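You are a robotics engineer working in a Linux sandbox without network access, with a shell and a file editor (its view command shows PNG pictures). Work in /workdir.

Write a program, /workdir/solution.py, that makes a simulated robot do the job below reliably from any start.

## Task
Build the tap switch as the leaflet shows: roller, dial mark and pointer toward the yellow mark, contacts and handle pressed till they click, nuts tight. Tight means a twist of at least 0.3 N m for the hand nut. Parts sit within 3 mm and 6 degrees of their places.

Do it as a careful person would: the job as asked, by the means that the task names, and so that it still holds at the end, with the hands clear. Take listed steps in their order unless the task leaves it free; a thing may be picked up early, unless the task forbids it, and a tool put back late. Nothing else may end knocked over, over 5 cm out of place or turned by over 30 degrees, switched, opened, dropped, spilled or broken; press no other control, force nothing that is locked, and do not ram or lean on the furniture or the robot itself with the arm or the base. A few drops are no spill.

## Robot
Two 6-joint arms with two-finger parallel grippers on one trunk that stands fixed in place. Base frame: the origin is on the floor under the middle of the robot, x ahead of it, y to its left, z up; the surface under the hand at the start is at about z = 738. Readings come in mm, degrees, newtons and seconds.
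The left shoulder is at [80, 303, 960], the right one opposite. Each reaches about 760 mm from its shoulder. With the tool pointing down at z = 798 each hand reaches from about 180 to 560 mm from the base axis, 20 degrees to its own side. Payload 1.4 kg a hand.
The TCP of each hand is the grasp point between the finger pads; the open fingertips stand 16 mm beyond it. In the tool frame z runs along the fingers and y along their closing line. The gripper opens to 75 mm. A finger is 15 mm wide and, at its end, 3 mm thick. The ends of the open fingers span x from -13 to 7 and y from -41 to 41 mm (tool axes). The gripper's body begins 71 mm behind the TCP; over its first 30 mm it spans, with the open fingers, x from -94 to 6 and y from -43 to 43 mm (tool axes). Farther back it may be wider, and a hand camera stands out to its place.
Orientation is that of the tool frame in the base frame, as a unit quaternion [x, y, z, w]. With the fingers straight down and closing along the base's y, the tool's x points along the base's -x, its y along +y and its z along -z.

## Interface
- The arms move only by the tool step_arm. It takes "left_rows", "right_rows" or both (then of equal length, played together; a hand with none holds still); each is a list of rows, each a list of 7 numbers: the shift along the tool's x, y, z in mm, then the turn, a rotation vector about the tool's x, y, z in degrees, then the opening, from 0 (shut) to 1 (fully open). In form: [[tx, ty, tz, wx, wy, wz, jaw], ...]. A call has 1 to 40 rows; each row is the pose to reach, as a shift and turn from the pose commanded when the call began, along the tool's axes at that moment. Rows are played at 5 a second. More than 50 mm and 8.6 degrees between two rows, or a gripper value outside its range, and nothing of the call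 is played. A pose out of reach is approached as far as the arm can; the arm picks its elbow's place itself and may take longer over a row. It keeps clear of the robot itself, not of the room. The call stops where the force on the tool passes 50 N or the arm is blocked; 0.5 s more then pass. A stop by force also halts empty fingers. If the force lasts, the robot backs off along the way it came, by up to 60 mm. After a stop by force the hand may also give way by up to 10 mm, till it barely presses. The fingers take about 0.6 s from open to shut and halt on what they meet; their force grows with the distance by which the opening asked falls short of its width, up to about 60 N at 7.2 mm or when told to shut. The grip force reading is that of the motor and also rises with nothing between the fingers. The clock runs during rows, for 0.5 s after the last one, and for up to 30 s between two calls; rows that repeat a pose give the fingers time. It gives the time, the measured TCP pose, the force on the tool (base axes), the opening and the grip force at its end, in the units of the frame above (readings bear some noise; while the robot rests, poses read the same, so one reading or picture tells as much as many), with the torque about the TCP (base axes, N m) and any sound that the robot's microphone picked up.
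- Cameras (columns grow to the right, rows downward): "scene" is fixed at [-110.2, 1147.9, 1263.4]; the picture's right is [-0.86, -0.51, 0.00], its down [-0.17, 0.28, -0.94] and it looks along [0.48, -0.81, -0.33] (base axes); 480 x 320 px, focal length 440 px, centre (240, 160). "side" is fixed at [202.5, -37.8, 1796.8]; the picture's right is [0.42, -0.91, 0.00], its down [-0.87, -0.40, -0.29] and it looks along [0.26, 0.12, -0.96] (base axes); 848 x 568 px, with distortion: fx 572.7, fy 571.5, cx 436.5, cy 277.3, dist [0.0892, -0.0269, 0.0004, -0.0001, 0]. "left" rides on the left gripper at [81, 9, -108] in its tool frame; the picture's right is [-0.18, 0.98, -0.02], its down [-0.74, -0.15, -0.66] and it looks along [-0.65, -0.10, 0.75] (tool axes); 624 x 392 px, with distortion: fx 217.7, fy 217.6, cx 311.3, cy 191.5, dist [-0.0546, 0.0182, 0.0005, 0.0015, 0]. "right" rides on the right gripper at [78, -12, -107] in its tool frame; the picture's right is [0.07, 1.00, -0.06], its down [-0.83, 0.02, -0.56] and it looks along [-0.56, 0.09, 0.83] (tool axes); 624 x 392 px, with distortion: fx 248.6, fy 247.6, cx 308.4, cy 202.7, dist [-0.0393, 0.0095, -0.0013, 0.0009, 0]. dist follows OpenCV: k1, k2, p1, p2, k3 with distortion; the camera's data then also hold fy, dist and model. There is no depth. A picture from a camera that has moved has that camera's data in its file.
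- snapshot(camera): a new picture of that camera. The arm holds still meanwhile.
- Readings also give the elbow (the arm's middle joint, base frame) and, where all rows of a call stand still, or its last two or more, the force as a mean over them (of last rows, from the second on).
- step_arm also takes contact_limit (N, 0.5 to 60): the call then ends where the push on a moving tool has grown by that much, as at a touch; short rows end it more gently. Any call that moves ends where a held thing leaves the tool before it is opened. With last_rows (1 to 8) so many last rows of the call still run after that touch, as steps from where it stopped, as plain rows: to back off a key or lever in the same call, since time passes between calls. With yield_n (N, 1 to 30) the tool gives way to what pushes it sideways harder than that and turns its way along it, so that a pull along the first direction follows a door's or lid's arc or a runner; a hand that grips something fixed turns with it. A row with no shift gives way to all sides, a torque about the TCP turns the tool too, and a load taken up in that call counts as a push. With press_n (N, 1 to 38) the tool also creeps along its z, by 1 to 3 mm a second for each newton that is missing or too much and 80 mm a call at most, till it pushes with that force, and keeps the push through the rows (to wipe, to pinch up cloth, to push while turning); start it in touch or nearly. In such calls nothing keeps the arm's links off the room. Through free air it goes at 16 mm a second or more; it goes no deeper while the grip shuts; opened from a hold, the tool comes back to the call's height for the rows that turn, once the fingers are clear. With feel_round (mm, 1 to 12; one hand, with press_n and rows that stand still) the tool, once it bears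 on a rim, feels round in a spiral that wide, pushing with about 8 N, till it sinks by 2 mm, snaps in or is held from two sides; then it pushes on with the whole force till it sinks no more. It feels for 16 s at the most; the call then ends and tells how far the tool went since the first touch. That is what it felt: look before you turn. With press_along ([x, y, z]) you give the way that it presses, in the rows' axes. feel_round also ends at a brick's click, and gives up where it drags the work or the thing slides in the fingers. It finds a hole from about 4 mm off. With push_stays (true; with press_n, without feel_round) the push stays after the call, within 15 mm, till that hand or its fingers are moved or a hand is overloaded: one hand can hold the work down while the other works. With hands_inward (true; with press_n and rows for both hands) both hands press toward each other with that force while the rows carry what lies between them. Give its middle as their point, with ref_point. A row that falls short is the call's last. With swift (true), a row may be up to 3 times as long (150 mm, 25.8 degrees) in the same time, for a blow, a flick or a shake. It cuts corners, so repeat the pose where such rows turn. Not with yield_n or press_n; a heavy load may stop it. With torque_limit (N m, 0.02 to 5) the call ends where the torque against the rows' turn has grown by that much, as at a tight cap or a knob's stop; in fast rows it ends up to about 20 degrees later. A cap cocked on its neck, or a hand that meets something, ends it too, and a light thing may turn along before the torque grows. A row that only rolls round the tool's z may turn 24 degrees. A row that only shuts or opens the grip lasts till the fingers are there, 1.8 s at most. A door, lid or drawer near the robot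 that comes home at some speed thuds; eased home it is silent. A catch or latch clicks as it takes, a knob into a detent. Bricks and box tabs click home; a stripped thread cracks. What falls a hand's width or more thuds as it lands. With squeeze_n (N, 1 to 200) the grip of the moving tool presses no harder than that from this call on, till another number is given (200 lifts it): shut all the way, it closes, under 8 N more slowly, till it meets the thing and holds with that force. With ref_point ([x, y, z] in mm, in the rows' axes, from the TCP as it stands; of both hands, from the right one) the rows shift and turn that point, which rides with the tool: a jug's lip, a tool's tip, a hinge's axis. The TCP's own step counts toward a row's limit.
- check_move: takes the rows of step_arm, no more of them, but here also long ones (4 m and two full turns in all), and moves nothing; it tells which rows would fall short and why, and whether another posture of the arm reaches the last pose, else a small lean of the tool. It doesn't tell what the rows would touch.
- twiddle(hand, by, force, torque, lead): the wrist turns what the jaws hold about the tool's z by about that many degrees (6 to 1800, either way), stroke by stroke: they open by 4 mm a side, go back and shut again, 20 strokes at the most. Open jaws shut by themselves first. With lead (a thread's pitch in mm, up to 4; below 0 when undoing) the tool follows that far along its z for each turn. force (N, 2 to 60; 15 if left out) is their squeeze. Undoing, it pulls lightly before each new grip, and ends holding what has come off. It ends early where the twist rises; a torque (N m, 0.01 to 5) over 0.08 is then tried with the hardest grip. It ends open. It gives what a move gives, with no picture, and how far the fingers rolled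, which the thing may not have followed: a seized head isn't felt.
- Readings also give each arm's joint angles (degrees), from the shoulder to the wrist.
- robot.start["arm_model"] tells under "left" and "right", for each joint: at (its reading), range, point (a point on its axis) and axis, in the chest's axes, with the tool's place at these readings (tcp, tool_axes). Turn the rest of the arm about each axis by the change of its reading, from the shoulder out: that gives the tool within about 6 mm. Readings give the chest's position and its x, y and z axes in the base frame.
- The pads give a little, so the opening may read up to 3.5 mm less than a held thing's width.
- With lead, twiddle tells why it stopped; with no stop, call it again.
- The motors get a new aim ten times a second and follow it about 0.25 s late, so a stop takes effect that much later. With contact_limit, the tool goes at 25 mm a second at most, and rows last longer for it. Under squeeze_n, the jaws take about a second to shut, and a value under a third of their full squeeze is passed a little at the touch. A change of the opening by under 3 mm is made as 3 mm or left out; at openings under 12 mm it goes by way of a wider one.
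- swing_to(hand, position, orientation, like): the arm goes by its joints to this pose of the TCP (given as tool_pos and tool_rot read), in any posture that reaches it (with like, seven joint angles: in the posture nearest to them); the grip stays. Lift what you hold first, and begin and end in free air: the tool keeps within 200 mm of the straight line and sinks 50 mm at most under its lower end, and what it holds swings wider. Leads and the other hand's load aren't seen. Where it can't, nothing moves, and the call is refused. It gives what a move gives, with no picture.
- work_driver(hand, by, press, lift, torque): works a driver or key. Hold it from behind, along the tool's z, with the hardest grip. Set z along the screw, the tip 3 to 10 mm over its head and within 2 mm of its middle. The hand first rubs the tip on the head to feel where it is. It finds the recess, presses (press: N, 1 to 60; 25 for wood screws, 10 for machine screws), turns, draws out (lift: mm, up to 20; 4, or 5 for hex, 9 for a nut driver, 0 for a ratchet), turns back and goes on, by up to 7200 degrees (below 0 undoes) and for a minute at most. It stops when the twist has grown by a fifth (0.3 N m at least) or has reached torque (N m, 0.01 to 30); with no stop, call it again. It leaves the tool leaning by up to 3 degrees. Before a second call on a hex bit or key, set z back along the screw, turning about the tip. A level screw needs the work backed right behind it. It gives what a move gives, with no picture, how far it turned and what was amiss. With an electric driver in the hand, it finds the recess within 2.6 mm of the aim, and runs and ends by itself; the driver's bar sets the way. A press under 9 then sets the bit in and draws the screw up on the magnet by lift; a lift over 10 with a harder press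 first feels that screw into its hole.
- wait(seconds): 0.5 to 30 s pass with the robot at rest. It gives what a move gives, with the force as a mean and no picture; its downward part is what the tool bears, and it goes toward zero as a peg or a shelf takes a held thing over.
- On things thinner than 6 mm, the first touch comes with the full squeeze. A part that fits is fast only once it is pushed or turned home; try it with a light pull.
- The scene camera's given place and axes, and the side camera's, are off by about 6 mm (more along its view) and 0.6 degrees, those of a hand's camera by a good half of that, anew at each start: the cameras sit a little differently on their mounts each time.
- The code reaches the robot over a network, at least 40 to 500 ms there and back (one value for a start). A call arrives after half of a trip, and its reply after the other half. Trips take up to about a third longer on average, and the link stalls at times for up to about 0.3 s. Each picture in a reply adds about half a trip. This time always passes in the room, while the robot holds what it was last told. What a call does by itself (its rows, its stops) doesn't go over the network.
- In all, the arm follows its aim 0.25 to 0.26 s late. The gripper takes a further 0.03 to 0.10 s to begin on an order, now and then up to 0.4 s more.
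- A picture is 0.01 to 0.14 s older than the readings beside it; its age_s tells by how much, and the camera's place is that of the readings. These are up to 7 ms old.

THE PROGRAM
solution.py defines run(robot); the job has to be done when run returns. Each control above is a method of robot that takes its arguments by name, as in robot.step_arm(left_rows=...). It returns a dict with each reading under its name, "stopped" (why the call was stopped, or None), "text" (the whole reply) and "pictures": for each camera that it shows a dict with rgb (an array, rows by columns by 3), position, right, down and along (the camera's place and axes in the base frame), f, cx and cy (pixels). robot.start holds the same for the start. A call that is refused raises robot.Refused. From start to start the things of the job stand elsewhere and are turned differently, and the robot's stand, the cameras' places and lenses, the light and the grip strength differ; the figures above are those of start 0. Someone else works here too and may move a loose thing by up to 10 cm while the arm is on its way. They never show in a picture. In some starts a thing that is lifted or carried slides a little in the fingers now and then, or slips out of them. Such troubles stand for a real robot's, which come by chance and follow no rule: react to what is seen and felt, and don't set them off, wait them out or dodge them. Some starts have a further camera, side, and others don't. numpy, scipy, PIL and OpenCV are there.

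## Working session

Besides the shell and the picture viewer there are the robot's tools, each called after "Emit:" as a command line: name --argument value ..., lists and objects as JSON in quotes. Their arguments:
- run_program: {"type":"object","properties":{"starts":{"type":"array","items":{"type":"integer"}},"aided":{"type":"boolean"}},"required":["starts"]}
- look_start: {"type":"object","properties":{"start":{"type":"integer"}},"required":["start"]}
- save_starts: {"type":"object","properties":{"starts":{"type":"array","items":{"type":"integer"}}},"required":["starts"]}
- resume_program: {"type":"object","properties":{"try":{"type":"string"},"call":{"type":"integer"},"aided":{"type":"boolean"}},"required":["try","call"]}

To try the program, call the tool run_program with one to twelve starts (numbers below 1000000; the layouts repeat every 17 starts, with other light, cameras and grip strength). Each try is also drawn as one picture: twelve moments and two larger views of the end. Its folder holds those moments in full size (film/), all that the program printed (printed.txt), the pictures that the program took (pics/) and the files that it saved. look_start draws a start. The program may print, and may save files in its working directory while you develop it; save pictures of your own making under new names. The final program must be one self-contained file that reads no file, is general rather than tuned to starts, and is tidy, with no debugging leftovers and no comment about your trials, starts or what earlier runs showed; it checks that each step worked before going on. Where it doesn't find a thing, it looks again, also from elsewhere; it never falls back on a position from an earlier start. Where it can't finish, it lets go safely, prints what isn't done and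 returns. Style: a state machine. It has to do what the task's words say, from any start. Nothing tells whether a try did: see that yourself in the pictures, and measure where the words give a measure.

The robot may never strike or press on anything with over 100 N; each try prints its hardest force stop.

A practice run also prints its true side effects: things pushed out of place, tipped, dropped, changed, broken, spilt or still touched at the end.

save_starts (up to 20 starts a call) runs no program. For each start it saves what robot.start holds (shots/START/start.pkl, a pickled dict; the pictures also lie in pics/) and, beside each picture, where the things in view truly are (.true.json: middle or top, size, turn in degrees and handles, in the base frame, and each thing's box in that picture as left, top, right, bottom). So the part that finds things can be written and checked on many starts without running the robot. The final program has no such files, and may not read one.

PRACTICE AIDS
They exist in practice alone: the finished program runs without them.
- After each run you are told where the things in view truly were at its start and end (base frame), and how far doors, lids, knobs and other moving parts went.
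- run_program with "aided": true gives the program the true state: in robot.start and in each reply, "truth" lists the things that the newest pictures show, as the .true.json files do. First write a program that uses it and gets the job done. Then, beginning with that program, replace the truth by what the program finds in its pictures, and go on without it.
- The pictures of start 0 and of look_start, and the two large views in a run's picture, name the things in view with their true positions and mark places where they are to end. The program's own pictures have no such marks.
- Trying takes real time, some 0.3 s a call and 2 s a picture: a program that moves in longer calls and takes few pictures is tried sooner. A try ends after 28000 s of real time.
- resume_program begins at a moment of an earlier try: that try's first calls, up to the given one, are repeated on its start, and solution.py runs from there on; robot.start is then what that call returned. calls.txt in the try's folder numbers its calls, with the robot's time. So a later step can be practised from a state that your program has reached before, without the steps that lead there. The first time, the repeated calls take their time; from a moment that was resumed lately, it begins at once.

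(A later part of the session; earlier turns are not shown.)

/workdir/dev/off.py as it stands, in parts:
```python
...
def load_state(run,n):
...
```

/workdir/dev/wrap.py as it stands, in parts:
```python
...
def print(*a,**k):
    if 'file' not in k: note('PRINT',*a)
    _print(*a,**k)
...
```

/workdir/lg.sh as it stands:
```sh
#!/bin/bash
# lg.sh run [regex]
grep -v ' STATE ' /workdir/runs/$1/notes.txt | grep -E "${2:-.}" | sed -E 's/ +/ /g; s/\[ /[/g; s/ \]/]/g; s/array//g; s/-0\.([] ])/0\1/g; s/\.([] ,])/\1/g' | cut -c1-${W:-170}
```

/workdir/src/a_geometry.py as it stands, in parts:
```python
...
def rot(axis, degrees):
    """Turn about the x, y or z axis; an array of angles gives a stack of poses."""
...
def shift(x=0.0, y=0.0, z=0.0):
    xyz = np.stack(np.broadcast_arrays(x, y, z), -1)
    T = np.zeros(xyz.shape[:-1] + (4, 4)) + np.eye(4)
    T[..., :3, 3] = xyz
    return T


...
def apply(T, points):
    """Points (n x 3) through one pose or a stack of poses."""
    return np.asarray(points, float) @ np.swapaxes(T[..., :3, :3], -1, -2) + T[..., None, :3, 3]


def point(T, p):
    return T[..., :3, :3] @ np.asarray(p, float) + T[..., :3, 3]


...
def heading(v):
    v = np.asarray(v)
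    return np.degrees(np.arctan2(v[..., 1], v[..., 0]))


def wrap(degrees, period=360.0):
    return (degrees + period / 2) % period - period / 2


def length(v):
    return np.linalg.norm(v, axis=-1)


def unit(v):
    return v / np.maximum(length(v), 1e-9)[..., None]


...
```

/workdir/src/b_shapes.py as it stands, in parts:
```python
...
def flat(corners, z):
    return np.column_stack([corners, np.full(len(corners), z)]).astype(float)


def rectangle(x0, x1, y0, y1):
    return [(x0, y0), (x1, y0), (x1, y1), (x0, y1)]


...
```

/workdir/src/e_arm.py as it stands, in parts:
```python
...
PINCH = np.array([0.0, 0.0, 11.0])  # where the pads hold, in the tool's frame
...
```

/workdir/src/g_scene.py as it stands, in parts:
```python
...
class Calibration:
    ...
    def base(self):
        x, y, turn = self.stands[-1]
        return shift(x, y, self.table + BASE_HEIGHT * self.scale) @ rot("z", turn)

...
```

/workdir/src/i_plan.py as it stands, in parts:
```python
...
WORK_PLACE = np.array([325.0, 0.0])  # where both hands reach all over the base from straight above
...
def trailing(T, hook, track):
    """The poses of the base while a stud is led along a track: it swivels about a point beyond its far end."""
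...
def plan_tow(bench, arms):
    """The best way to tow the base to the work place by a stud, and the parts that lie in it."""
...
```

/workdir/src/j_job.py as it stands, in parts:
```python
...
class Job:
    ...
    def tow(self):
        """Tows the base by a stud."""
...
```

```bash
cd /workdir; ls runs | tail -20
```

```text
017_start9
018_start12
019_start12
020_start12
021_start12
022_start12
023_start13
023_start35
023_start36
023_start5
023_start6
023_start7
024_start13
025_start16
025_start34
025_start35
025_start38
025_start42
025_start44
025_start49
```

```bash
cd /workdir && for r in 025_start38 025_start16; do echo == $r; W=130 ./lg.sh $r 'stroke [12]|PRINT' | tail -45; done
```

```text
== 025_start38
430 1004s stroke 2 174.7 1959.7 27.2 35.0 [-0.1 -0.1 0.5 -0.5 -0.2 3.1] 2.9 False 
431 1005s stroke 2 178.7 1963.7 27.2 42.0 [0.8 -0.7 0.4 -0.5 0 4.2] 3.9 False 
432 1006s stroke 2 182.7 1967.7 27.2 47.0 [0.9 -0.7 0.3 -0.7 -0.1 4.3] 3.9 False 
433 1007s stroke 2 186.7 1971.7 27.2 49.0 [1 -0.8 0.3 -0.8 0 4.8] 4.3 False 
434 1008s stroke 2 190.7 1975.7 27.2 32.0 [-0.3 -2.9 0.8 -1 0.1 2.7] 2.7 False 
435 1009s stroke 2 194.7 1979.7 27.2 48.0 [-0.1 -4 0.5 -1.4 0.2 4] 4.0 False 
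436 1010s stroke 2 198.7 1983.7 27.2 34.0 [-0.7 -4.7 0.4 -1.6 0.2 3.3] 3.3 False 
437 1012s stroke 2 202.7 1987.7 27.2 41.0 [-1.6 -6 0.5 -1.8 0.4 3.2] 3.4 False 
438 1013s stroke 2 206.7 1991.7 27.2 40.0 [-1.7 -7.1 0.5 -2 0.5 3.2] 3.4 False 
439 1014s stroke 2 210.7 1995.7 27.2 39.0 [-0.8 -6.9 0.3 -2.2 0.6 3.8] 3.8 False 
440 1015s stroke 2 214.7 1999.7 27.2 36.0 [-3.3 -8 0.4 -2.2 0.7 3] 3.4 False 
472 1097s PRINT INSERT: the base is not where it was
578 1372s stroke 2 99.6 1964.6 27.5 36.0 [0.7 -0.5 -0.7 0.2 -0.2 3.4] 3.4 False 
579 1374s stroke 2 103.6 1968.6 27.5 34.0 [0.7 0.5 -0.9 0.2 -0.3 3.5] 3.4 False 
580 1375s stroke 2 107.6 1972.6 27.5 37.0 [1.3 0.5 -0.9 0.2 -0.7 3.1] 3.0 False 
581 1376s stroke 2 111.6 1976.6 27.5 32.0 [1.2 0.5 -0.7 0 -0.8 3.3] 3.0 False 
582 1377s stroke 2 115.6 1980.6 27.5 39.0 [1.5 0.5 -0.8 0 -0.9 3.4] 3.2 False 
583 1378s stroke 2 119.6 1984.6 27.5 37.0 [2.8 0.5 -0.7 -0.1 -0.9 2.9] 2.8 False 
584 1379s stroke 2 123.6 1988.6 27.5 41.0 [2.7 0.4 -0.7 -0.2 -0.9 3.4] 3.3 False 
585 1380s stroke 2 127.6 1992.6 27.5 40.0 [3.7 -0.1 -0.7 -0.1 -1.2 2.8] 2.9 False 
586 1382s stroke 2 131.6 1996.6 27.5 49.0 [3.9 -0.2 -0.6 -0.2 -1.2 3.1] 3.3 False 
587 1383s stroke 2 135.6 2000.6 27.5 41.0 [2.2 -2.1 -1.1 -0.5 -1 2.5] 2.6 False 
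588 1384s stroke 2 139.6 2004.6 27.5 33.0 [3.1 -1.5 -0.6 -0.5 -1.1 3.2] 3.3 False 
611 1436s PRINT INSERT: the base is not where it was
== 025_start16
62 131s PRINT SET_DOWN: the left hand lost its hold
489 1010s stroke 2 109.1 2569.1 29.0 29.0 [0.4 2.6 -2.2 0.5 -0.1 3.1] 2.9 False 
490 1011s stroke 2 113.1 2573.1 29.0 44.0 [0.7 2.9 -2.3 0.6 -0.2 4.2] 3.8 False 
491 1012s stroke 2 117.1 2577.1 29.0 49.0 [1.3 3.6 -2 0.5 -0.3 4.7] 4.3 False 
492 1014s stroke 2 121.1 2581.1 29.0 53.0 [1.7 3.7 -1.9 0.6 -0.2 4.6] 4.4 False 
493 1014s stroke 2 125.1 2585.1 29.0 37.0 [3.5 3.9 -2.1 0.9 -0.6 3.6] 3.4 False 
494 1016s stroke 2 129.1 2589.1 29.0 37.0 [2.2 4.6 -2 0.8 -0.7 3.5] 3.1 False 
495 1016s stroke 2 133.1 2593.1 29.0 61.0 [2.5 4.8 -2 0.9 -0.8 5.1] 4.6 False 
504 1031s PRINT INSERT: the base is not where it was
598 1320s stroke 2 126.7 2586.7 28.8 33.0 [3.1 -0.5 0.1 0.2 -0.4 2.9] 3.1 False 
599 1321s stroke 2 130.7 2590.7 28.8 50.0 [2.4 -1.7 0 0.1 -0.2 4.3] 4.3 False 
600 1322s stroke 2 134.7 2594.7 28.8 49.0 [1.8 -1.8 -0.1 -0.1 0 4.5] 4.3 False 
601 1323s stroke 2 138.7 2598.7 28.8 37.0 [-0.4 -0.9 -0.1 -0.1 0.1 3.4] 3.2 False 
602 1324s stroke 2 142.7 2602.7 28.8 37.0 [-2 -0.8 -0.3 -0.2 0.5 3.4] 3.2 False 
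603 1325s stroke 2 146.7 2606.7 28.8 49.0 [-2.5 -1 0 -0.1 0.6 4.3] 3.9 False 
604 1326s stroke 2 150.7 2610.7 28.8 40.0 [-3.5 -0.4 0.1 -0.3 0.8 4] 3.6 False 
605 1327s stroke 2 154.7 2614.7 29.0 53.0 [-4.7 -1.7 -0.1 -0.2 0.9 5.1] 4.7 False 
606 1328s stroke 2 158.7 2618.7 29.0 37.0 [-6.6 -0.1 -0.2 -0.1 1.2 3.7] 3.2 False 
607 1329s stroke 2 162.7 2622.7 29.0 57.0 [-7.8 -1.2 -0.1 -0.1 1.2 5] 4.5 False 
608 1330s stroke 2 166.7 2626.7 29.0 35.0 [-8.6 -0.2 -0.4 0 1.3 4.2] 3.7 False 
617 1346s PRINT INSERT: the base is not where it was
```

```bash
cd /workdir && ls runs/025_start38; cat runs/025_start38/printed.txt; ls runs/025_start38/film
```

```text
calls.txt
film
film.png
lk
notes.txt
ov
pics
printed.txt
solution.py
st
texts.txt
INSERT: the base is not where it was
INSERT: the base is not where it was
00_0s.png
01_37s.png
02_106s.png
03_164s.png
04_245s.png
05_349s.png
06_544s.png
07_762s.png
08_939s.png
09_1097s.png
10_1349s.png
11_1551s.png
```

```bash
cd /workdir && cat > tmp/tw.py <<'E'
import glob,re,sys,numpy as np
for d in sorted(sum([glob.glob('runs/%s_*'%p) for p in sys.argv[1:]],[])):
    seqs=[];last=1e9
    for l in open(d+'/notes.txt'):
        if ' stroke ' in l:
            a=l.split('stroke ')[1];w=a.split();st=float(a.split(']')[1].split()[0])
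            if float(w[2])<last: seqs.append([])
            last=float(w[2]);seqs[-1].append((int(w[0]),float(w[4]),st,'True' in a))
    for s in seqs:
        run=np.array([(t,st) for w,t,st,_ in s[:-12] if t<15]).reshape(-1,2)
        print(d[5:],'run %.0f±%.0f strain %.1f'%(run[:,0].mean(),run[:,0].std(),run[:,1].mean()) if len(run) else '',' '.join('%d/%.1f%s'%(t,st,'*'*b) for w,t,st,b in s[-13:] if t>12))
E
python3 tmp/tw.py 022 023 024 025
```

```text
022_start12 run 4±2 strain 0.0 34/3.0 42/4.0 46/4.3 39/3.6 42/2.9 32/2.9 41/3.2 54/4.1 52/4.2 53/3.5 32/3.1
022_start12 run 5±3 strain 0.9 23/2.7 26/2.6 44/3.4 46/3.7 43/3.4 28/3.1 20/2.5 42/2.5 53/3.8 45/4.3 45/3.7
023_start5 run 2±0 strain 1.2 31/3.1 44/4.0 52/4.3 63/4.8
023_start5 run 5±3 strain 1.0 30/3.0 56/3.5 57/3.8 57/4.3 60/4.6
023_start6 run 1±4 strain 0.0 33/2.5 55/3.6 45/3.9 53/4.2 57/4.3 46/3.2 50/3.9 42/3.7 50/3.4 50/3.8 55/4.9
023_start6 run 3±2 strain 0.7 39/2.3 33/3.3 57/3.9 57/4.2 60/4.3
023_start7 run 4±1 strain 1.0 29/3.4 44/4.3 49/4.6 55/4.8 51/4.7 66/5.5
023_start7 run 2±2 strain 0.6 30/2.5 42/3.1 46/3.5 52/4.1 66/4.6
025_start16 run 3±2 strain -0.3 29/2.9 44/3.8 49/4.3 53/4.4 37/3.4 37/3.1 61/4.6
025_start16 run 5±3 strain 1.1 33/3.1 50/4.3 49/4.3 37/3.2 37/3.2 49/3.9 40/3.6 53/4.7 37/3.2 57/4.5 35/3.7
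025_start38 run 3±3 strain 0.3 35/2.9 42/3.9 47/3.9 49/4.3 32/2.7 48/4.0 34/3.3 41/3.4 40/3.4 39/3.8 36/3.4
025_start38 run 3±3 strain 1.2 36/3.4 34/3.4 37/3.0 32/3.0 39/3.2 37/2.8 41/3.3 40/2.9 49/3.3 41/2.6 33/3.3
025_start44 run 1±4 strain 1.0 27/3.0 45/3.9 57/4.4 60/5.1
025_start44 run 4±3 strain 0.2 36/3.2 58/3.8 66/4.6
025_start49 run 5±3 strain 0.1 33/2.9 45/4.0 44/3.9 56/4.7 58/5.0 67/5.0
025_start49 run 4±0 strain 0.6 23/3.3 44/4.3 44/4.5 54/4.8 65/5.3
```

```bash
cd /workdir && cat dev/off.py; cat tmp/p1.py; for d in runs/01[5-9]* runs/02*; do if grep -q towed $d/notes.txt; then echo == $d; W=150 ./lg.sh ${d#runs/} 'towed|calibrated' | cut -c1-110; fi; done
```

```text
import pickle,glob,sys,time,os,json
for f in sorted(glob.glob('/workdir/src/*.py')): exec(compile(open(f).read(),f,'exec'))
def note(*a): pass
np.set_printoptions(precision=2,suppress=True,linewidth=200)
def shots(run):
    S,log=pickle.load(open(f'/workdir/runs/{run}/log.pkl','rb'));last=S;out=[]
    for n,k,r in log:
        if 'time_s' in r: last=r
        if n=='snapshot': out.append((k['camera'],r['pictures'][k['camera']],last))
    return S,out
def tool(r,h): return pose(r[h+'_tool_pos'],Rotation.from_quat(r[h+'_tool_rot']).as_matrix())
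def draw(view,items,box=None,size=(600,450),pad=12):
    """items: list of (shape,T cam)"""
    ol=[Outline(view,s,T,spacing=1.5) for s,T in items]
    px=np.vstack([o.pixels for o in ol])
    if box is None:
        lo=px.min(0)-pad if len(px) else np.zeros(2);hi=px.max(0)+pad if len(px) else view.size
    else: lo,hi=np.array(box[:2]),np.array(box[2:])
    c=(lo+hi)/2;k=min(np.array(size)/(hi-lo))
    M=np.array([[-k,0,size[0]/2+k*c[0]],[0,-k,size[1]/2+k*c[1]]])
    im=cv2.warpAffine(np.clip(view.rgb*(190 if view.rgb.max()<20 else 1),0,255).astype(np.uint8)[:,:,::-1].copy(),M,size,flags=cv2.INTER_CUBIC)
    for p in px@M[:,:2].T+M[:,2]: cv2.circle(im,tuple(np.round(p*8).astype(int).tolist()),6,(0,255,0),-1,cv2.LINE_AA,3)
    return im
def grid(ims,cols,f='/workdir/tmp/a.png'):
    ims=list(ims)
    while len(ims)%cols: ims.append(ims[0]*0)
    cv2.imwrite(f,np.vstack([np.hstack(ims[i:i+cols]) for i in range(0,len(ims),cols)]))
def label(im,t): cv2.putText(im,t,(3,14),0,.5,(0,0,255),1,cv2.LINE_AA);return im
NOM={'tap switch base':[190,135,92],'dial plate':[180,86,8],'rotor':[26,42.5,67],'pointer handle':[22,60,24],'spacer':[22,22,44]}
def true_scale(tr):
    a=[(t['size'][i],NOM[t['name']][i]) for t in tr if t['name'] in NOM for i in range(3)];a=np.array(a);return a[:,0]@a[:,1]/(a[:,1]@a[:,1])
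def refine_geometry(make,G,names,obs,iters=4,spread=[3,3,3,1,1,1],reach=2.0,sig=3.0):
    """obs: list of [view,T(cam),scale]; joint fit of geometry and per-view pose"""
    from scipy.spatial import cKDTree
    for it in range(iters):
        n=len(names);H=np.eye(n+5)/sig**2;g=np.zeros(n+5);cache={};sc=[]
        for o in obs:
            view,T,s=o
            if s not in cache: cache[s]=[make(G,s)]+[make({**G,k:G[k]+.1},s) for k in names]
            sh=cache[s]
            f=fit(sh[0],[(view,lambda d:T@nudged(np.eye(4),d),())],spread,reaches=(2.5,1.5));T=o[1]=T@nudged(np.eye(4),f.values);sc.append(f.score)
            ol=Outline(view,sh[0],T)
            if len(ol.points)<10: continue
            off,cl=ol.edges(reach);w=cl/(1+(off/(.55*reach))**2)**2
            cols=[];eye=inverse(T)[:3,3]
            for s2 in sh:
                P,Tn,to=s2.contours(eye,.3)
                d,i=cKDTree(np.c_[P,Tn*1.5,to*9]).query(np.c_[ol.points,ol.tangents*1.5,ol.tones*9])
                cols.append(np.where(d<.3,((view.project(apply(T,P[i]))-ol.pixels)*ol.normals).sum(1),np.nan))
            Ag=np.nan_to_num((np.array(cols[1:])-cols[0]).T/.1);Ag=np.c_[Ag,np.eye(5)[ol.tones]]
            Ap=np.array([((view.project(apply(T@nudged(np.eye(4),d*.01),ol.points))-ol.pixels)*ol.normals).sum(1)/.01 for d in np.eye(6)]).T
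            Hp=np.linalg.inv(Ap.T@(Ap*w[:,None])+np.diag(1/np.array(spread)**2.));B=Ag.T@(Ap*w[:,None])
            H+=Ag.T@(Ag*w[:,None])-B@Hp@B.T;g+=Ag.T@(w*off)-B@Hp@(Ap.T@(w*off))
        d=np.linalg.solve(H,g)
        for k,x in zip(names,d): G[k]+=x
        print(it,'score %.3f'%np.mean(sc),'swell',d[n:],'step',abs(d[:n]).max().round(2),flush=True)
    print({k:round(float(v),2) for k,v in G.items()})
def joints(r,h):
    q=np.array(r[h+'_joint angles']);s=1 if h=='left' else -1
    return np.array([-s*q[0],q[1],q[3],q[4],s*(q[5]-90),-s*q[6]])
def root(S,h): return shift(*(np.array(S['chest position'])+[60,300 if h=='left' else -300,0]))
def refine2(make,G,names,groups,reaches=(3,2,2,1.5),sig=3.0,swell_sig=.1):
    """groups: dict(sights=[(view,placed,key,screens)],spread,values)"""
    from scipy.spatial import cKDTree
    G0=dict(G);n=len(names);sw=np.zeros(5)
    for reach in reaches:
        P0=np.diag(1/np.r_[[sig]*n,[swell_sig]*5]**2);H=P0.copy();g=-P0@np.r_[[G[k]-G0[k] for k in names],sw];cache={};sc=[];back=[]
        for gr in groups:
            x=gr['values'];m=len(x);Hp=np.diag(1/np.array(gr['spread'])**2.);gp=-Hp@x;B=np.zeros((n+5,m));s1=[]
            for view,placed,s,screens in gr['sights']:
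                if s not in cache: cache[s]=[make(G,s)]+[make({**G,k:G[k]+.1},s) for k in names]
                sh=cache[s];T=placed(x);ol=Outline(view,sh[0],T,screens)
                if len(ol.points)<10: continue
                off,cl=ol.edges(reach);off=off-sw[ol.tones];w=cl/(1+(off/(.55*reach))**2)**2;s1.append(np.mean(cl*(abs(off)<1)))
                cols=[];eye=inverse(T)[:3,3]
                for s2 in sh:
                    P,Tn,to=s2.contours(eye,.3)
                    d,i=cKDTree(np.c_[P,Tn*1.5,to*9]).query(np.c_[ol.points,ol.tangents*1.5,ol.tones*9])
                    cols.append(np.where(d<.3,((view.project(apply(T,P[i]))-ol.pixels)*ol.normals).sum(1),np.nan))
                Ag=np.nan_to_num((np.array(cols[1:])-cols[0]).T/.1);Ag=np.c_[Ag,np.eye(5)[ol.tones]]
                Ap=np.array([((view.project(apply(placed(x+d*.01),ol.points))-ol.pixels)*ol.normals).sum(1)/.01 for d in np.eye(m)]).T
                Hp+=Ap.T@(Ap*w[:,None]);B+=Ag.T@(Ap*w[:,None]);gp+=Ap.T@(w*off);H+=Ag.T@(Ag*w[:,None]);g+=Ag.T@(w*off)
            Hi=np.linalg.inv(Hp);H-=B@Hi@B.T;g-=B@Hi@gp;back.append((Hi,B,gp));sc+=s1;gr['score']=np.mean(s1) if s1 else 0
        d=np.linalg.solve(H,g);sw+=d[n:]
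        for gr,(Hi,B,gp) in zip(groups,back): gr['values']=gr['values']+Hi@(gp-B.T@d)
        for k,x in zip(names,d): G[k]+=x
        print(reach,'score %.3f'%np.mean(sc),'swell',sw,'step',abs(d[:n]).max().round(2),flush=True)
    print({k:round(float(v),2) for k,v in G.items()})
    print('sd',{k:round(float(v),2) for k,v in zip(names,np.sqrt(np.diag(np.linalg.inv(H))))})

class Stub:
    Refused=Exception
    def __init__(s,S): s.start=S
    def snapshot(s,camera): return {'pictures':{camera:s.pic}}
def views10(run):
    S,log=pickle.load(open(f'/workdir/runs/{run}/log.pkl','rb'));rb=Stub(S);arms={h:Arm(rb,h) for h in HANDS};V=[];TR={}
    for tag,h,rb.pic,q,rd,w,tr in log:
        a=arms[h];a.joints,a.reading,a.width=q,rd,w;a.rounding=inverse(chain(a.mount,q)[-1])@rd;a.grip=lambda x:0
        for t in tr: TR[(t['name'],tuple(t['centre']))]=t
        if tag=='eye': a.find_eye(738)
        else: v=a.look(738);v.tag=tag;V.append(v)
    return list(arms.values()),V,list(TR.values())
_K={}
def load_view(run,k,meta=None):
    v=View.__new__(View);v.__dict__.update(meta or pickle.load(open(f'/workdir/runs/{run}/lk/{k}.pkl','rb')))
    v.rgb=(cv2.imread(f'/workdir/runs/{run}/lk/{k}.png')[:,:,::-1]/v.white).astype(np.float32);v.free=np.ones(v.rgb.shape[:2],np.uint8)
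    v.free=1-v.stencil(gripper(round(v.width)),v.tool,2);return v
def load_ov(run,n):
    d=pickle.load(open(f'/workdir/runs/{run}/ov/{n}.pkl','rb'));v=load_view(run,d['k'],d['view'])
    if d['scale'] not in _K:
        if 0 not in _K: _K[0]=Catalogue()
        _K[d['scale']]={k.name:k.model.scaled(d['scale']) for k in [_K[0].base,*_K[0].order]}
    S={**_K[d['scale']],'gripper':gripper(round(v.width))};d['v']=v;d['S']=S
    d['names']=[n for n,T in d['items']]
    d['items']=[(S[n],T) for n,T in d['items']];d['things']=[(S[n],T) for n,T in d['things']]
    n,T,doubt,scr,a,k,fr=d['fit'];d['args']=(v,S[n],T,doubt,[(S[m],M) for m,M in scr],*a)
    if fr: v.free[:]=1
    return d
def load_state(run,n):
    st=pickle.load(open(f'/workdir/runs/{run}/st/{n}.pkl','rb'))
    S=pickle.load(open(sorted(glob.glob('/workdir/shots/*/start.pkl'))[0],'rb'));job=Job(Stub({**st['last'],'pictures':S['pictures']}))
    B=job.bench;C=B.calibration;A=dict(zip(HANDS,job.arms))
    for a,e,y,j in zip(job.arms,st['errors'],st['eyes'],st['jaws']): a.errors,a.eye,a.jaw=e,y,j
    C.scale,C.table,C.stands,sg=st['cal'];C.sightings=[(A[s[0]],*s[1:]) for s in sg];B.kinds.rescale(C.scale);K={k.name:k for k in B.kinds.order}
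    B.base=Part(B.kinds.base,st['base']);B.parts=[Part(K[n],T,s) for n,T,s in st['parts']];B.fixtures=[(STAND,T) for T in st['fix']];job.arm=A[st['arm']]
    return job
exec(open('/workdir/dev/off.py').read())
L=pickle.load(open('/workdir/tmp/lay.pkl','rb'));S=pickle.load(open('/workdir/shots/0/start.pkl','rb'))
seed=int(sys.argv[1]) if len(sys.argv)>1 else 0
for k in (map(int,sys.argv[2:]) if len(sys.argv)>2 else range(17)):
    rng=np.random.default_rng(seed*100+k);job=Job(Stub(S));B=job.bench;K=B.kinds;s=rng.uniform(.93,1.07);K.rescale(s);t0=time.time();off=rng.normal(size=2)*8
    N={'fixed contact':K.contact,'pointer handle':K.handle,'rotor':K.rotor,'spacer':K.spacer,'hand nut':K.nut,'dial plate':K.plate,'tap switch base':K.base}
    for t in L[k]:
        if t['name'] not in N: continue
        kd=N[t['name']];r=kd.rests[0];T=shift(*t['centre'][:2]+off,B.table)@rot('z',t['yaw'] if kd is not K.contact else rng.uniform(0,360))@shift(*-point(r,kd.shape.middle)[:2])@r
        if kd is K.base: B.base=Part(kd,T)
        else: B.parts.append(Part(kd,T))
        if kd is K.plate: B.fixtures.append((STAND,T))
    out=[]
    for step in range(50):
        st=job.plan();m=job.move
        if st is State.FINISH:
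            out+=['STUCK '+p.kind.name+str(p.pose[:2,3].round()) for p in sorted(B.parts,key=lambda p:K.order.index(p.kind)) if p.seat is None][:1];break
        if st is State.TOW: B.base.pose=m.way[-1];out.append('TOW%d'%heading(m.way[-1][:2,0]));continue
        kd=m.part.kind;nm=kd.name.split()[-1][0]
        if isinstance(m,Nudge): out.append('~'+nm+'%d>%d'%tuple(length((point(T,kd.shape.middle)-m.arm.mount[:3,3])[:2]) for T in(m.part.pose,m.outcome)));m.part.pose=m.outcome;continue
        m.part.pose,m.part.seat=m.way[1],m.seat;out.append(nm.upper() if m.seat is not None else nm)
    print(k,len(out),''.join(o if len(o)==1 else ' '+o+' ' for o in out),'%.0fs'%(time.time()-t0),flush=True)
== runs/015_start11
51 125s calibrated 20 15 106.4 733.9 [416 -119.5 -4.5] [-7.1 4.1 1.4 0.1 -0.4 -0.1 0 1.1 -0.9 -3.9 -1.2 -2.9 1
58 157s towed [2.2 -18.6 -3.7 -3.7 0.3 -0.2] 8.4
61 160s towed [1.1 -12.7 -3 -2.9 0 0] 8.4 [320 0] -37.7
82 229s calibrated 8 8 106.5 733.5 [278.6 -46.4 -81.1] [-6.8 4.5 1.6 0.2 -0.3 -0.1 0 1.1 -1.2 -3.7 -1.3 -2.9 1
89 258s towed [8.5 -20.8 -1.4 -3.8 -1.3 -0.7] 8.0
92 262s towed [2.3 -10.3 -0.7 -2.3 -1 -1] 8.0 [320 0] -54.5
113 329s calibrated 8 8 106.4 733.1 [321.8 -17.2 -52.3] [-6.9 4.1 2.1 0.3 -0.3 0 0 1 -1.1 -3.8 -1.3 -2.8 1.1 -
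== runs/015_start3
44 98s calibrated 16 12 96.9 729.6 [576.4 254.2 -90.8] [10.8 2 -0.4 -0.4 -0.8 0.3 0.1 1.7 -0.3 3.3 1.9 -3.9 2 
84 194s towed [-2.3 16.6 -15.2 4 0.8 0.3] 6.6
87 197s towed [-4.2 14.8 -12 3.4 1 0.9] 6.6 [320 0] -135.7
108 263s calibrated 8 8 96.5 733.8 [320.8 10.9 -145] [12.4 1.7 0.5 -0.6 -0.6 0.2 0.1 1.1 0 3.4 1.9 -3.8 1.1 -0
== runs/015_start9
53 122s calibrated 20 17 97.1 730.8 [496 -118.9 -71.6] [-2.9 2.5 3.5 -0.1 -1.2 0.2 0.1 1.9 0.5 0.3 -1.8 -2.9 1
109 298s towed [13.2 4.6 -3.2 1.8 -1.8 -1.4] 7.2
111 300s towed [5.6 2.3 -2.5 0.5 -1 -0.2] 7.2 [320 0] -38.8
131 367s calibrated 8 8 96.9 732.8 [334.8 9 -34.8] [-3 1.5 3.6 -0.1 -1.3 0.2 0.1 1.8 0.7 0.2 -1.8 -2.9 0.9 0.2
== runs/017_start12
51 93s calibrated 20 19 104.9 744.5 [552.8 -2 -115.4] [-0.7 -0.3 0.3 0.2 -1.1 0.2 0.1 1.4 -0.1 -1.2 -0.7 0.3 1
112 228s towed [44.2 -19.8 -10.2 0.6 6 8.8] 0.0
115 231s towed [-6.3 3.2 0.6 0 -0.7 -1] 0.0 [328 0] -169.8
136 278s calibrated 8 7 104.9 744.4 [454.8 -14.3 -162.1] [-0.4 -0.8 -0.3 0.1 -0.9 0.3 0.1 1.3 0 -1.3 -0.7 0.4 
142 292s towed [-11.3 8.7 -5.7 2.7 6.8 2.1] 0.0
143 293s towed [5.8 -4.3 3.3 -1.1 -3.7 -1.1] 0.0 [328 0] -178.3
163 343s calibrated 8 8 104.9 745.2 [385.6 -16.8 179.2] [-0.4 -1.2 -0.8 0.1 -1 0.3 0.1 1.1 0.3 -1.5 -0.8 0.5 0
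169 366s towed [14.2 -0.4 -3 0 -3.2 -0.3] 7.8
172 368s towed [13 -0.3 -2.7 -0.2 -3 -0.4] 7.7 [328 0] 173.0
193 421s calibrated 8 8 105.0 745.0 [347.7 -0.4 173.6] [-0.3 -1.2 -1.1 0.1 -0.9 0.3 0.1 0.9 0.4 -1.6 -0.8 0.5 
== runs/017_start14
51 118s calibrated 20 16 97.6 737.3 [437.9 -32.3 -178.1] [1.9 -0.5 0 -0.4 -1 -0.3 -0.1 1.4 -0.1 2.4 0.6 1.5 0.
57 148s towed [6.4 2.5 -7.2 1 -0.6 0.1] 7.3
60 152s towed [0.3 3 -6.2 0.3 -0.2 0.3] 7.3 [328 0] 170.0
80 199s calibrated 8 8 97.4 737.8 [327.1 -3.9 164.5] [2.3 -1.4 -2 -0.4 -1.1 -0.3 -0.1 1.1 0.4 2.3 0.6 1.5 0.7 
== runs/017_start3
43 84s calibrated 16 11 96.8 732.6 [572.2 253.1 -90.7] [7 0.7 -0.6 -0.5 -0.7 0.3 0.1 1.5 -0.8 3.9 1.9 -3.9 1.6
63 149s towed [-3.3 15 -15.7 3.9 0.9 0.5] 6.6
66 152s towed [-3.8 14.4 -13.2 3.3 0.9 0.7] 6.6 [328 0] -134.2
86 209s calibrated 8 8 96.8 732.7 [334.2 12.3 -144.2] [12.7 1.8 -2.2 -0.6 -0.6 0.2 0.1 1 -0.4 3.8 1.9 -3.8 1.2
== runs/017_start9
52 114s calibrated 20 17 96.9 733.1 [495.1 -118.9 -71.5] [-3 2.7 3.4 -0.2 -1.3 0.1 0 1.8 0.3 0.7 -1.8 -3 1.4 0
87 221s towed [12.6 4.1 -1.7 1.6 -1.4 -1.2] 7.2
90 224s towed [6.9 2.9 -1.1 0.8 -1.3 -0.5] 7.2 [328 0] -40.4
110 277s calibrated 8 8 96.9 733.5 [345.7 8.6 -35.7] [-3.6 1.8 3.2 -0.1 -1.3 0.2 0.1 1.8 0.2 0.7 -1.8 -3 1.1 0
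== runs/019_start12
484 991s towed [27 0.3 8.8 -0.3 -5.8 1.9] 7.9
487 993s towed [23.8 0.8 8.2 0 -5.1 1.3] 7.9 [316 0] 175.0
565 1155s towed [11.6 -1.4 8.3 -0.9 -2.6 0.4] 7.6
568 1157s towed [10.3 -1.9 7.8 -0.5 -2.3 0.3] 7.6 [316 0] 176.5
== runs/023_start13
51 117s calibrated 20 19 92.4 741.5 [523.7 24.3 -93.6] [-3 1 0.3 0 -1.2 -0.1 0 1.5 0.1 -1.3 -0.4 -0.1 1.1 0 -0
76 190s towed [24.3 -11.7 0.5 -3 -3.9 2.3] 6.8
77 193s towed [9 -3.5 1.2 -0.4 -3 -0.8] 6.8 [316 0] -159.8
98 251s calibrated 8 8 92.4 742.6 [326.2 -65 149.1] [-2.9 1.4 0.5 0 -1 -0.1 0 1.2 -0.1 -1 -0.4 -0.1 0.9 -0.1 -
104 278s towed [7.2 -30.7 3.6 -6.5 -2.3 -0.1] 6.8
105 281s towed [7.7 -28.7 3.5 -6.1 -2 -0.2] 6.8 [316 0] 126.8
125 331s calibrated 8 8 92.4 742.5 [321.5 -37.4 129] [-2.8 1.2 0.3 0 -0.9 -0.1 0 1.1 0.1 -1.1 -0.5 -0.1 0.8 -0
131 354s towed [-9.4 -5.9 -1.1 -0.5 0.7 -1.7] 6.8
132 356s towed [-8.1 -4.9 -0.8 -0.8 1.7 -0.1] 6.9 [316 0] 119.9
152 404s calibrated 8 8 92.4 742.4 [278.1 -16.3 94.1] [-3 0.9 0.1 0.1 -1 0 0 1.1 0.1 -1.2 -0.5 -0.1 0.7 -0.1 -
157 420s towed [10.4 -13.2 0.1 -2.9 -1.3 0] 6.8
158 422s towed [9.3 -12.2 0.7 -2.1 -2 -0.3] 6.8 [316 0] 116.6
178 474s calibrated 8 8 92.4 743.0 [320.2 -20 123.3] [-3.1 0.6 -0.1 0 -1.1 0 0 1.1 0.2 -1.2 -0.5 -0.1 0.4 0 -1
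== runs/023_start36
51 104s calibrated 20 19 102.1 733.6 [526.7 -69.8 -108.9] [-1.8 2.3 1.8 -0.1 -1.3 -0.1 0 1.8 0.2 1.9 -0.6 -3 1
86 191s towed [3 -4.1 -10.8 -0.5 -0.1 -0.7] 7.1
87 192s towed [-1 -2 -8.6 -0.6 0.1 -0.8] 7.1 [316 0] 172.8
107 239s calibrated 8 8 101.7 736.3 [312.9 -16.6 164.9] [-2.4 0.5 2.2 -0.1 -1.3 0 0 1.6 0.5 1.9 -0.7 -2.9 0.7 
== runs/023_start5
51 97s calibrated 20 19 97.9 741.0 [580.3 60.6 -67.7] [-2.1 2.6 -0.9 0.1 -1 0 0 1.6 -0.5 0.4 -0.2 -1.7 1.1 0 -
76 158s towed [2.5 -3 -14.1 -0.8 -0.4 -1.1] 7.2
77 159s towed [-3.8 -9.7 -9.9 -2.5 0 0.7] 6.8 [316 0] 4.4
97 205s calibrated 8 8 97.9 742.1 [306 13.7 26.7] [-2.6 2.2 0 0.2 -1.1 0 0 1.5 -0.4 0.3 -0.3 -1.6 0.7 -0.1 -1.
== runs/023_start6
51 97s calibrated 20 18 102.1 740.6 [576.2 -115.7 -8] [6.1 3.4 -0.2 -0.3 -0.5 0.4 0.1 1.5 -0.2 1.9 -0.2 2.4 1.
88 197s towed [-6.6 3.3 -13.9 0.2 1 1.6] 7.3
89 198s towed [-6.8 -9.4 -9.3 -2 2.1 -1] 7.4 [316 0] -23.4
109 243s calibrated 8 8 102.0 742.3 [301.7 -15.6 -24.7] [6.4 1.6 -1.4 -0.3 -0.6 0.5 0.2 1.3 0 2 -0.1 2.3 1 0.3
== runs/023_start7
51 92s calibrated 20 19 99.1 732.8 [531.8 66.5 -93.7] [-9.1 0.3 0.5 -0.1 -0.9 -0.3 -0.1 1.3 -0.5 -3.8 -0.1 2.3
66 129s towed [6.2 5.5 -10.2 2.1 -1.2 1.4] 7.0
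67 130s towed [2.8 9.1 -9.9 2.4 -1.1 0.3] 7.0 [316 0] -146.4
87 173s calibrated 8 8 98.9 735.4 [335.5 -27.5 178.6] [-8.7 -0.4 -0.7 -0.1 -0.8 -0.2 -0.1 1 -0.7 -3.3 -0.2 2.3
92 190s towed [-6.3 4.6 -1.2 0.2 0.7 0.6] 7.3
93 192s towed [-5.5 4 -1 0.2 0.5 0.6] 7.3 [316 0] -166.1
113 234s calibrated 8 8 99.0 735.9 [310.6 -0.8 -159.8] [-9 -0.2 0.4 -0.1 -0.7 -0.2 -0.1 0.9 -0.6 -3.4 -0.2 2.3
== runs/025_start16
51 98s calibrated 20 18 105.3 738.4 [530.1 -29.2 -91.2] [-6.9 0.6 0.7 -0.2 -1.2 -0.4 -0.1 1.4 0.1 -3.7 2.5 -4.
110 218s towed [-8.1 -2.5 -15.1 -0.6 -0.1 0.8] 7.5
111 220s towed [-5.4 -7.3 -9.7 -2 0 1.5] 7.5 [325 0] -20.3
133 278s calibrated 8 8 105.4 739.1 [323.2 1.2 -10] [-7.4 0.5 1.2 -0.3 -1.3 -0.3 -0.1 1.3 0.3 -3.9 2.5 -4.2 0.
529 1088s calibrated 8 5 105.4 739.4 [319 -9.8 -21.1] [-7.6 0.4 1.5 -0.3 -1.3 -0.3 -0.1 1.4 0.3 -3.9 2.5 -4.2 
642 1398s calibrated 8 3 105.4 739.5 [328.6 24.5 -51.1] [-7.6 0.4 1.4 -0.3 -1.3 -0.3 -0.1 1.4 0.3 -3.9 2.5 -4.
== runs/025_start34
51 96s calibrated 20 12 107.5 735.8 [362.2 55.1 -4.9] [-1.2 2.3 1.3 -0.2 -1.2 0.1 0 1.7 -0.1 -3.8 -0.8 2.1 1 -
56 117s towed [-3.1 -5.8 -3.1 -0.2 0.7 0.4] 7.8
57 118s towed [-2.8 -4 -2.8 -0.6 0.2 -0.3] 7.8 [325 0] 18.5
77 165s calibrated 8 8 107.3 737.7 [318.7 -1.8 21.2] [-0.9 1.3 1.4 -0.1 -1.3 0.2 0.1 1.4 0.2 -3.8 -0.9 2.1 0.5
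== runs/025_start35
51 101s calibrated 20 18 96.9 744.4 [541.2 -12.7 -90.6] [-3.9 2.4 -1.5 -0.1 -1 -0.3 -0.1 1.6 -0.4 -0.8 0.7 -3.
84 181s towed [36 29.2 13.9 6.4 -8.4 -0.4] 7.5
85 184s towed [25.5 22.7 13.5 6.5 -6.5 0.9] 7.3 [325 0] -19.7
105 229s calibrated 8 8 96.7 747.4 [349.7 94.9 15.8] [-3.7 1.6 -4.8 -0.2 -0.7 -0.2 -0.1 0.6 0 -0.5 0.6 -3.2 0.
== runs/025_start38
52 110s calibrated 20 14 99.9 742.4 [397.9 117.2 -177.7] [-10 0.6 -1.2 -0.4 -1.1 -0.6 -0.2 1.1 -0.3 -3.6 0.4 -
68 155s towed [10.4 5.1 -7.6 0.9 -2.8 0.3] 7.4
69 157s towed [-4.5 -3.8 -6.1 -0.4 1.9 -1.2] 7.4 [325 0] -139.6
89 208s calibrated 8 8 99.9 743.0 [311 8.5 -126.9] [-10.9 0.5 0.5 -0.3 -1 -0.7 -0.2 1 -0.2 -3.7 0.4 -1.6 0.9 0
497 1161s calibrated 8 4 99.9 742.7 [286.3 24.4 -151.7] [-10.9 0.4 0.1 -0.2 -1 -0.7 -0.2 0.9 -0.2 -3.7 0.4 -1.
636 1498s calibrated 8 3 99.9 743.0 [298.1 -21.2 172.9] [-10.9 0.4 0 -0.2 -1 -0.7 -0.2 0.9 -0.2 -3.7 0.4 -1.6 
== runs/025_start42
51 95s calibrated 20 18 93.5 740.1 [550.3 75.9 -73.8] [0.2 1.2 -1 -0.2 -1.4 -0.2 -0.1 1.6 -0.3 0.9 1.4 -2.1 1.
101 199s towed [-12.1 7.1 -17.8 2.4 0.6 -1.7] 6.7
102 201s towed [-2.3 10.4 -6 2.6 1.6 1.5] 6.7 [325 0] -148.8
122 245s calibrated 8 8 93.2 741.2 [325.1 13.4 -156.4] [0.5 -0.2 -0.5 -0.2 -1.3 0 0 1.4 -0.2 0.9 1.2 -2 0.8 -0
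== runs/025_start44
51 89s calibrated 20 17 107.5 738.0 [654.7 -52.9 -104.1] [-1.7 3.8 -0.1 0.3 -1.2 0 0 1.8 0.3 -1.7 -2.7 -4.5 0.
99 211s calibrated 5 5 107.6 737.5 [577.1 -58.2 -147.3] [-1.7 3.8 -0.1 0.3 -1.2 0 0 1.8 0.2 -1.6 -2.7 -4.5 0.3
105 234s towed [19.5 -7.9 -3.3 -1.2 -3.1 -1.2] 7.9
106 236s towed [16.9 -6.4 -2.5 -1.2 -3.2 -1.7] 7.9 [325 0] 171.7
126 285s calibrated 8 8 107.4 739.5 [333.1 -39.4 151.6] [-2.2 2.4 1.5 0.3 -1.2 0.1 0 1.7 0.4 -1.7 -2.6 -4.5 0.
133 307s towed [15.5 -0.3 -0.8 0.5 -2.6 -2] 7.9
134 308s towed [13.5 -0.6 -1 0.4 -2.6 -0.7] 7.9 [325 0] 167.9
155 350s calibrated 8 8 107.3 740.8 [342.2 -7.1 171.7] [-2.3 2.1 0.8 0.2 -1.2 0.1 0 1.8 0.1 -1.4 -2.6 -4.5 0.6
== runs/025_start49
51 92s calibrated 20 19 96.7 742.1 [557.2 -26.4 51.3] [1.1 2.3 -0.6 0.2 -1.2 0.4 0.1 1.9 0 3 -0.7 -1 1.3 0.2 0
100 191s towed [5.9 -7 -2.5 -1.4 0.2 1.9] 7.2
101 192s towed [2.9 -1.3 -1.8 0.2 -1 -0.5] 7.3 [325 0] 0.2
121 236s calibrated 8 8 96.6 744.4 [317.7 -41.4 -32.9] [1.5 1.3 -0.3 0 -1.1 0.5 0.2 1.5 0.6 2.7 -0.7 -1 0.8 0.
128 257s towed [3.2 -1.8 -1.9 -0.2 -0.9 -0.2] 7.0
129 258s towed [3.3 -1.5 -1.5 -0.4 -0.9 -0.2] 7.0 [325 0] -51.6
149 301s calibrated 8 8 96.6 744.7 [324 -6.3 -56] [1.4 1 -0.5 0 -1.1 0.5 0.2 1.4 0.8 2.7 -0.6 -1 0.7 0.2 -0.8 
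```

```bash
cd /workdir && cat > tmp/tow.py <<'E'
exec(open('/workdir/dev/off.py').read())
import re
def note(*a,**k): pass
D=[]
for d in sorted(glob.glob('runs/02[35]_*')):
    run=d[5:];L=open(d+'/notes.txt').read().split('\n');WORK_PLACE[0]=316 if run<'024' else 325
    for i,l in enumerate(L):
        if 'STATE TOW' in l:
            n=int(l.split()[0]);nxt=[x for x in L[i:i+12] if 'towed' in x]
            if len(nxt)<2: continue
            cal=[x for x in L[i:] if 'calibrated' in x][0];end=np.array(cal.split('[')[1].split(']')[0].split(),float)
            job=load_state(run,n);m,way,bl=plan_tow(job.bench,job.arms);hook=point(m.grasp,PINCH)
            E=shift(end[0],end[1],way[0][2,3])@rot('z',end[2]);tr=point(m.way,hook)
            tr=tr+np.minimum(np.linspace(0,2,len(tr)),1)[:,None]*(point(E,hook)-tr[-1])
            k=nxt[0].split()[0];tx=[x for x in open(d+'/texts.txt') if x.startswith(k+' ')][0];F=eval(re.findall(r'\[[^\]]*\]',tx)[1])
            D.append((run,job.bench.base.pose,hook,tr,end[2],heading(m.way[-1][:2,0]),float(nxt[1].split()[-1]),F,job.bench.calibration.scale))
pickle.dump(D,open('tmp/tow.pkl','wb'))
E
python3 tmp/tow.py; cat > tmp/tow2.py <<'E'
exec(open('/workdir/dev/off.py').read())
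def sim(T,hook,track,feet,lean):
    for p in np.vstack([np.linspace(a,b,3)[1:] for a,b in zip(track,track[1:])]):
        pull=unit(p-point(T,hook))@T[:3,:3]
        loads=np.maximum(1+(feet[:,:2]/(feet[:,:2]**2).mean(0))@pull[:2]*lean,0)
        o=shift(*p)@rot('z',heading(T[:2,0])+np.linspace(-5,5,201))@shift(*-hook)
        T=o[(length(apply(o,feet)-apply(T,feet))@loads).argmin()]
    return heading(T[:2,0])
for run,T,hook,tr,end,pl,pl0,F,s in pickle.load(open('tmp/tow.pkl','rb')):
    h0=heading(T[:2,0]);ft=s*flat(rectangle(-95,95,-67,67),0)
    print(run,'len %3.0f turned %4.0f'%(length(tr[-1]-tr[0]),wrap(end-h0)),'same' if abs(wrap(pl-pl0))<3 else 'DIFF','F %4.1f'%length(np.array(F[:2])),'trail %4.0f'%wrap(heading(trailing(T,hook,tr)[-1][:2,0])-h0),*[np.array([int(wrap(sim(T,hook,tr,ft*k,l)-h0)) for l in(0,25,50)]) for k in(1,.8,.6)])
E
python3 tmp/tow2.py
```

```text
023_start13 len 252 turned -117 same F  3.1 trail  -64 [-62 -66 -71] [-69 -76 -84] [-77 -85 -90]
023_start13 len  47 turned  -20 same F  5.2 trail  -14 [-13 -14 -14] [-15 -17 -18] [-19 -21 -22]
023_start13 len  37 turned  -35 same F  5.6 trail   -6 [-5 -6 -7] [ -6  -8 -11] [ -8 -12 -19]
023_start13 len  75 turned   29 same F  5.0 trail   25 [23 23 24] [28 28 29] [34 35 35]
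023_start36 len 300 turned  -86 same F  4.8 trail  -78 [-77 -81 -85] [ -86  -92 -100] [ -95 -106 -119]
023_start5 len 344 turned   94 same F  2.4 trail   73 [72 76 81] [78 84 89] [84 89 91]
023_start6 len 294 turned  -17 same F  7.5 trail  -14 [-13 -15 -17] [-14 -17 -19] [-16 -18 -19]
023_start7 len 266 turned  -88 same F  3.6 trail  -53 [-51 -53 -56] [-56 -59 -60] [-60 -62 -58]
023_start7 len  61 turned   22 same F  6.6 trail   18 [17 15 14] [20 19 16] [25 22 20]
025_start16 len 287 turned   81 same F  2.3 trail   72 [72 75 79] [80 86 93] [ 89 100 113]
025_start34 len 100 turned   26 same F  2.5 trail   25 [24 26 27] [28 30 32] [33 37 41]
025_start35 len 262 turned  106 same F 13.7 trail   65 [64 68 73] [71 78 87] [79 89 97]
025_start38 len 175 turned   51 same F  0.2 trail   39 [37 41 44] [43 48 55] [49 57 67]
025_start42 len 309 turned  -83 same F  3.5 trail  -76 [-73 -78 -83] [-81 -87 -94] [-88 -94 -97]
025_start44 len 266 turned  -61 same F  8.0 trail  -39 [-38 -41 -46] [-42 -47 -53] [-47 -52 -55]
025_start44 len  61 turned   20 same F  7.6 trail   18 [16 16 15] [19 19 19] [24 24 23]
025_start49 len 267 turned  -84 same F  6.1 trail  -51 [-49 -54 -59] [-55 -61 -67] [-60 -66 -68]
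025_start49 len  61 turned  -23 same F  2.8 trail  -19 [-18 -18 -18] [-20 -21 -22] [-25 -26 -27]
```

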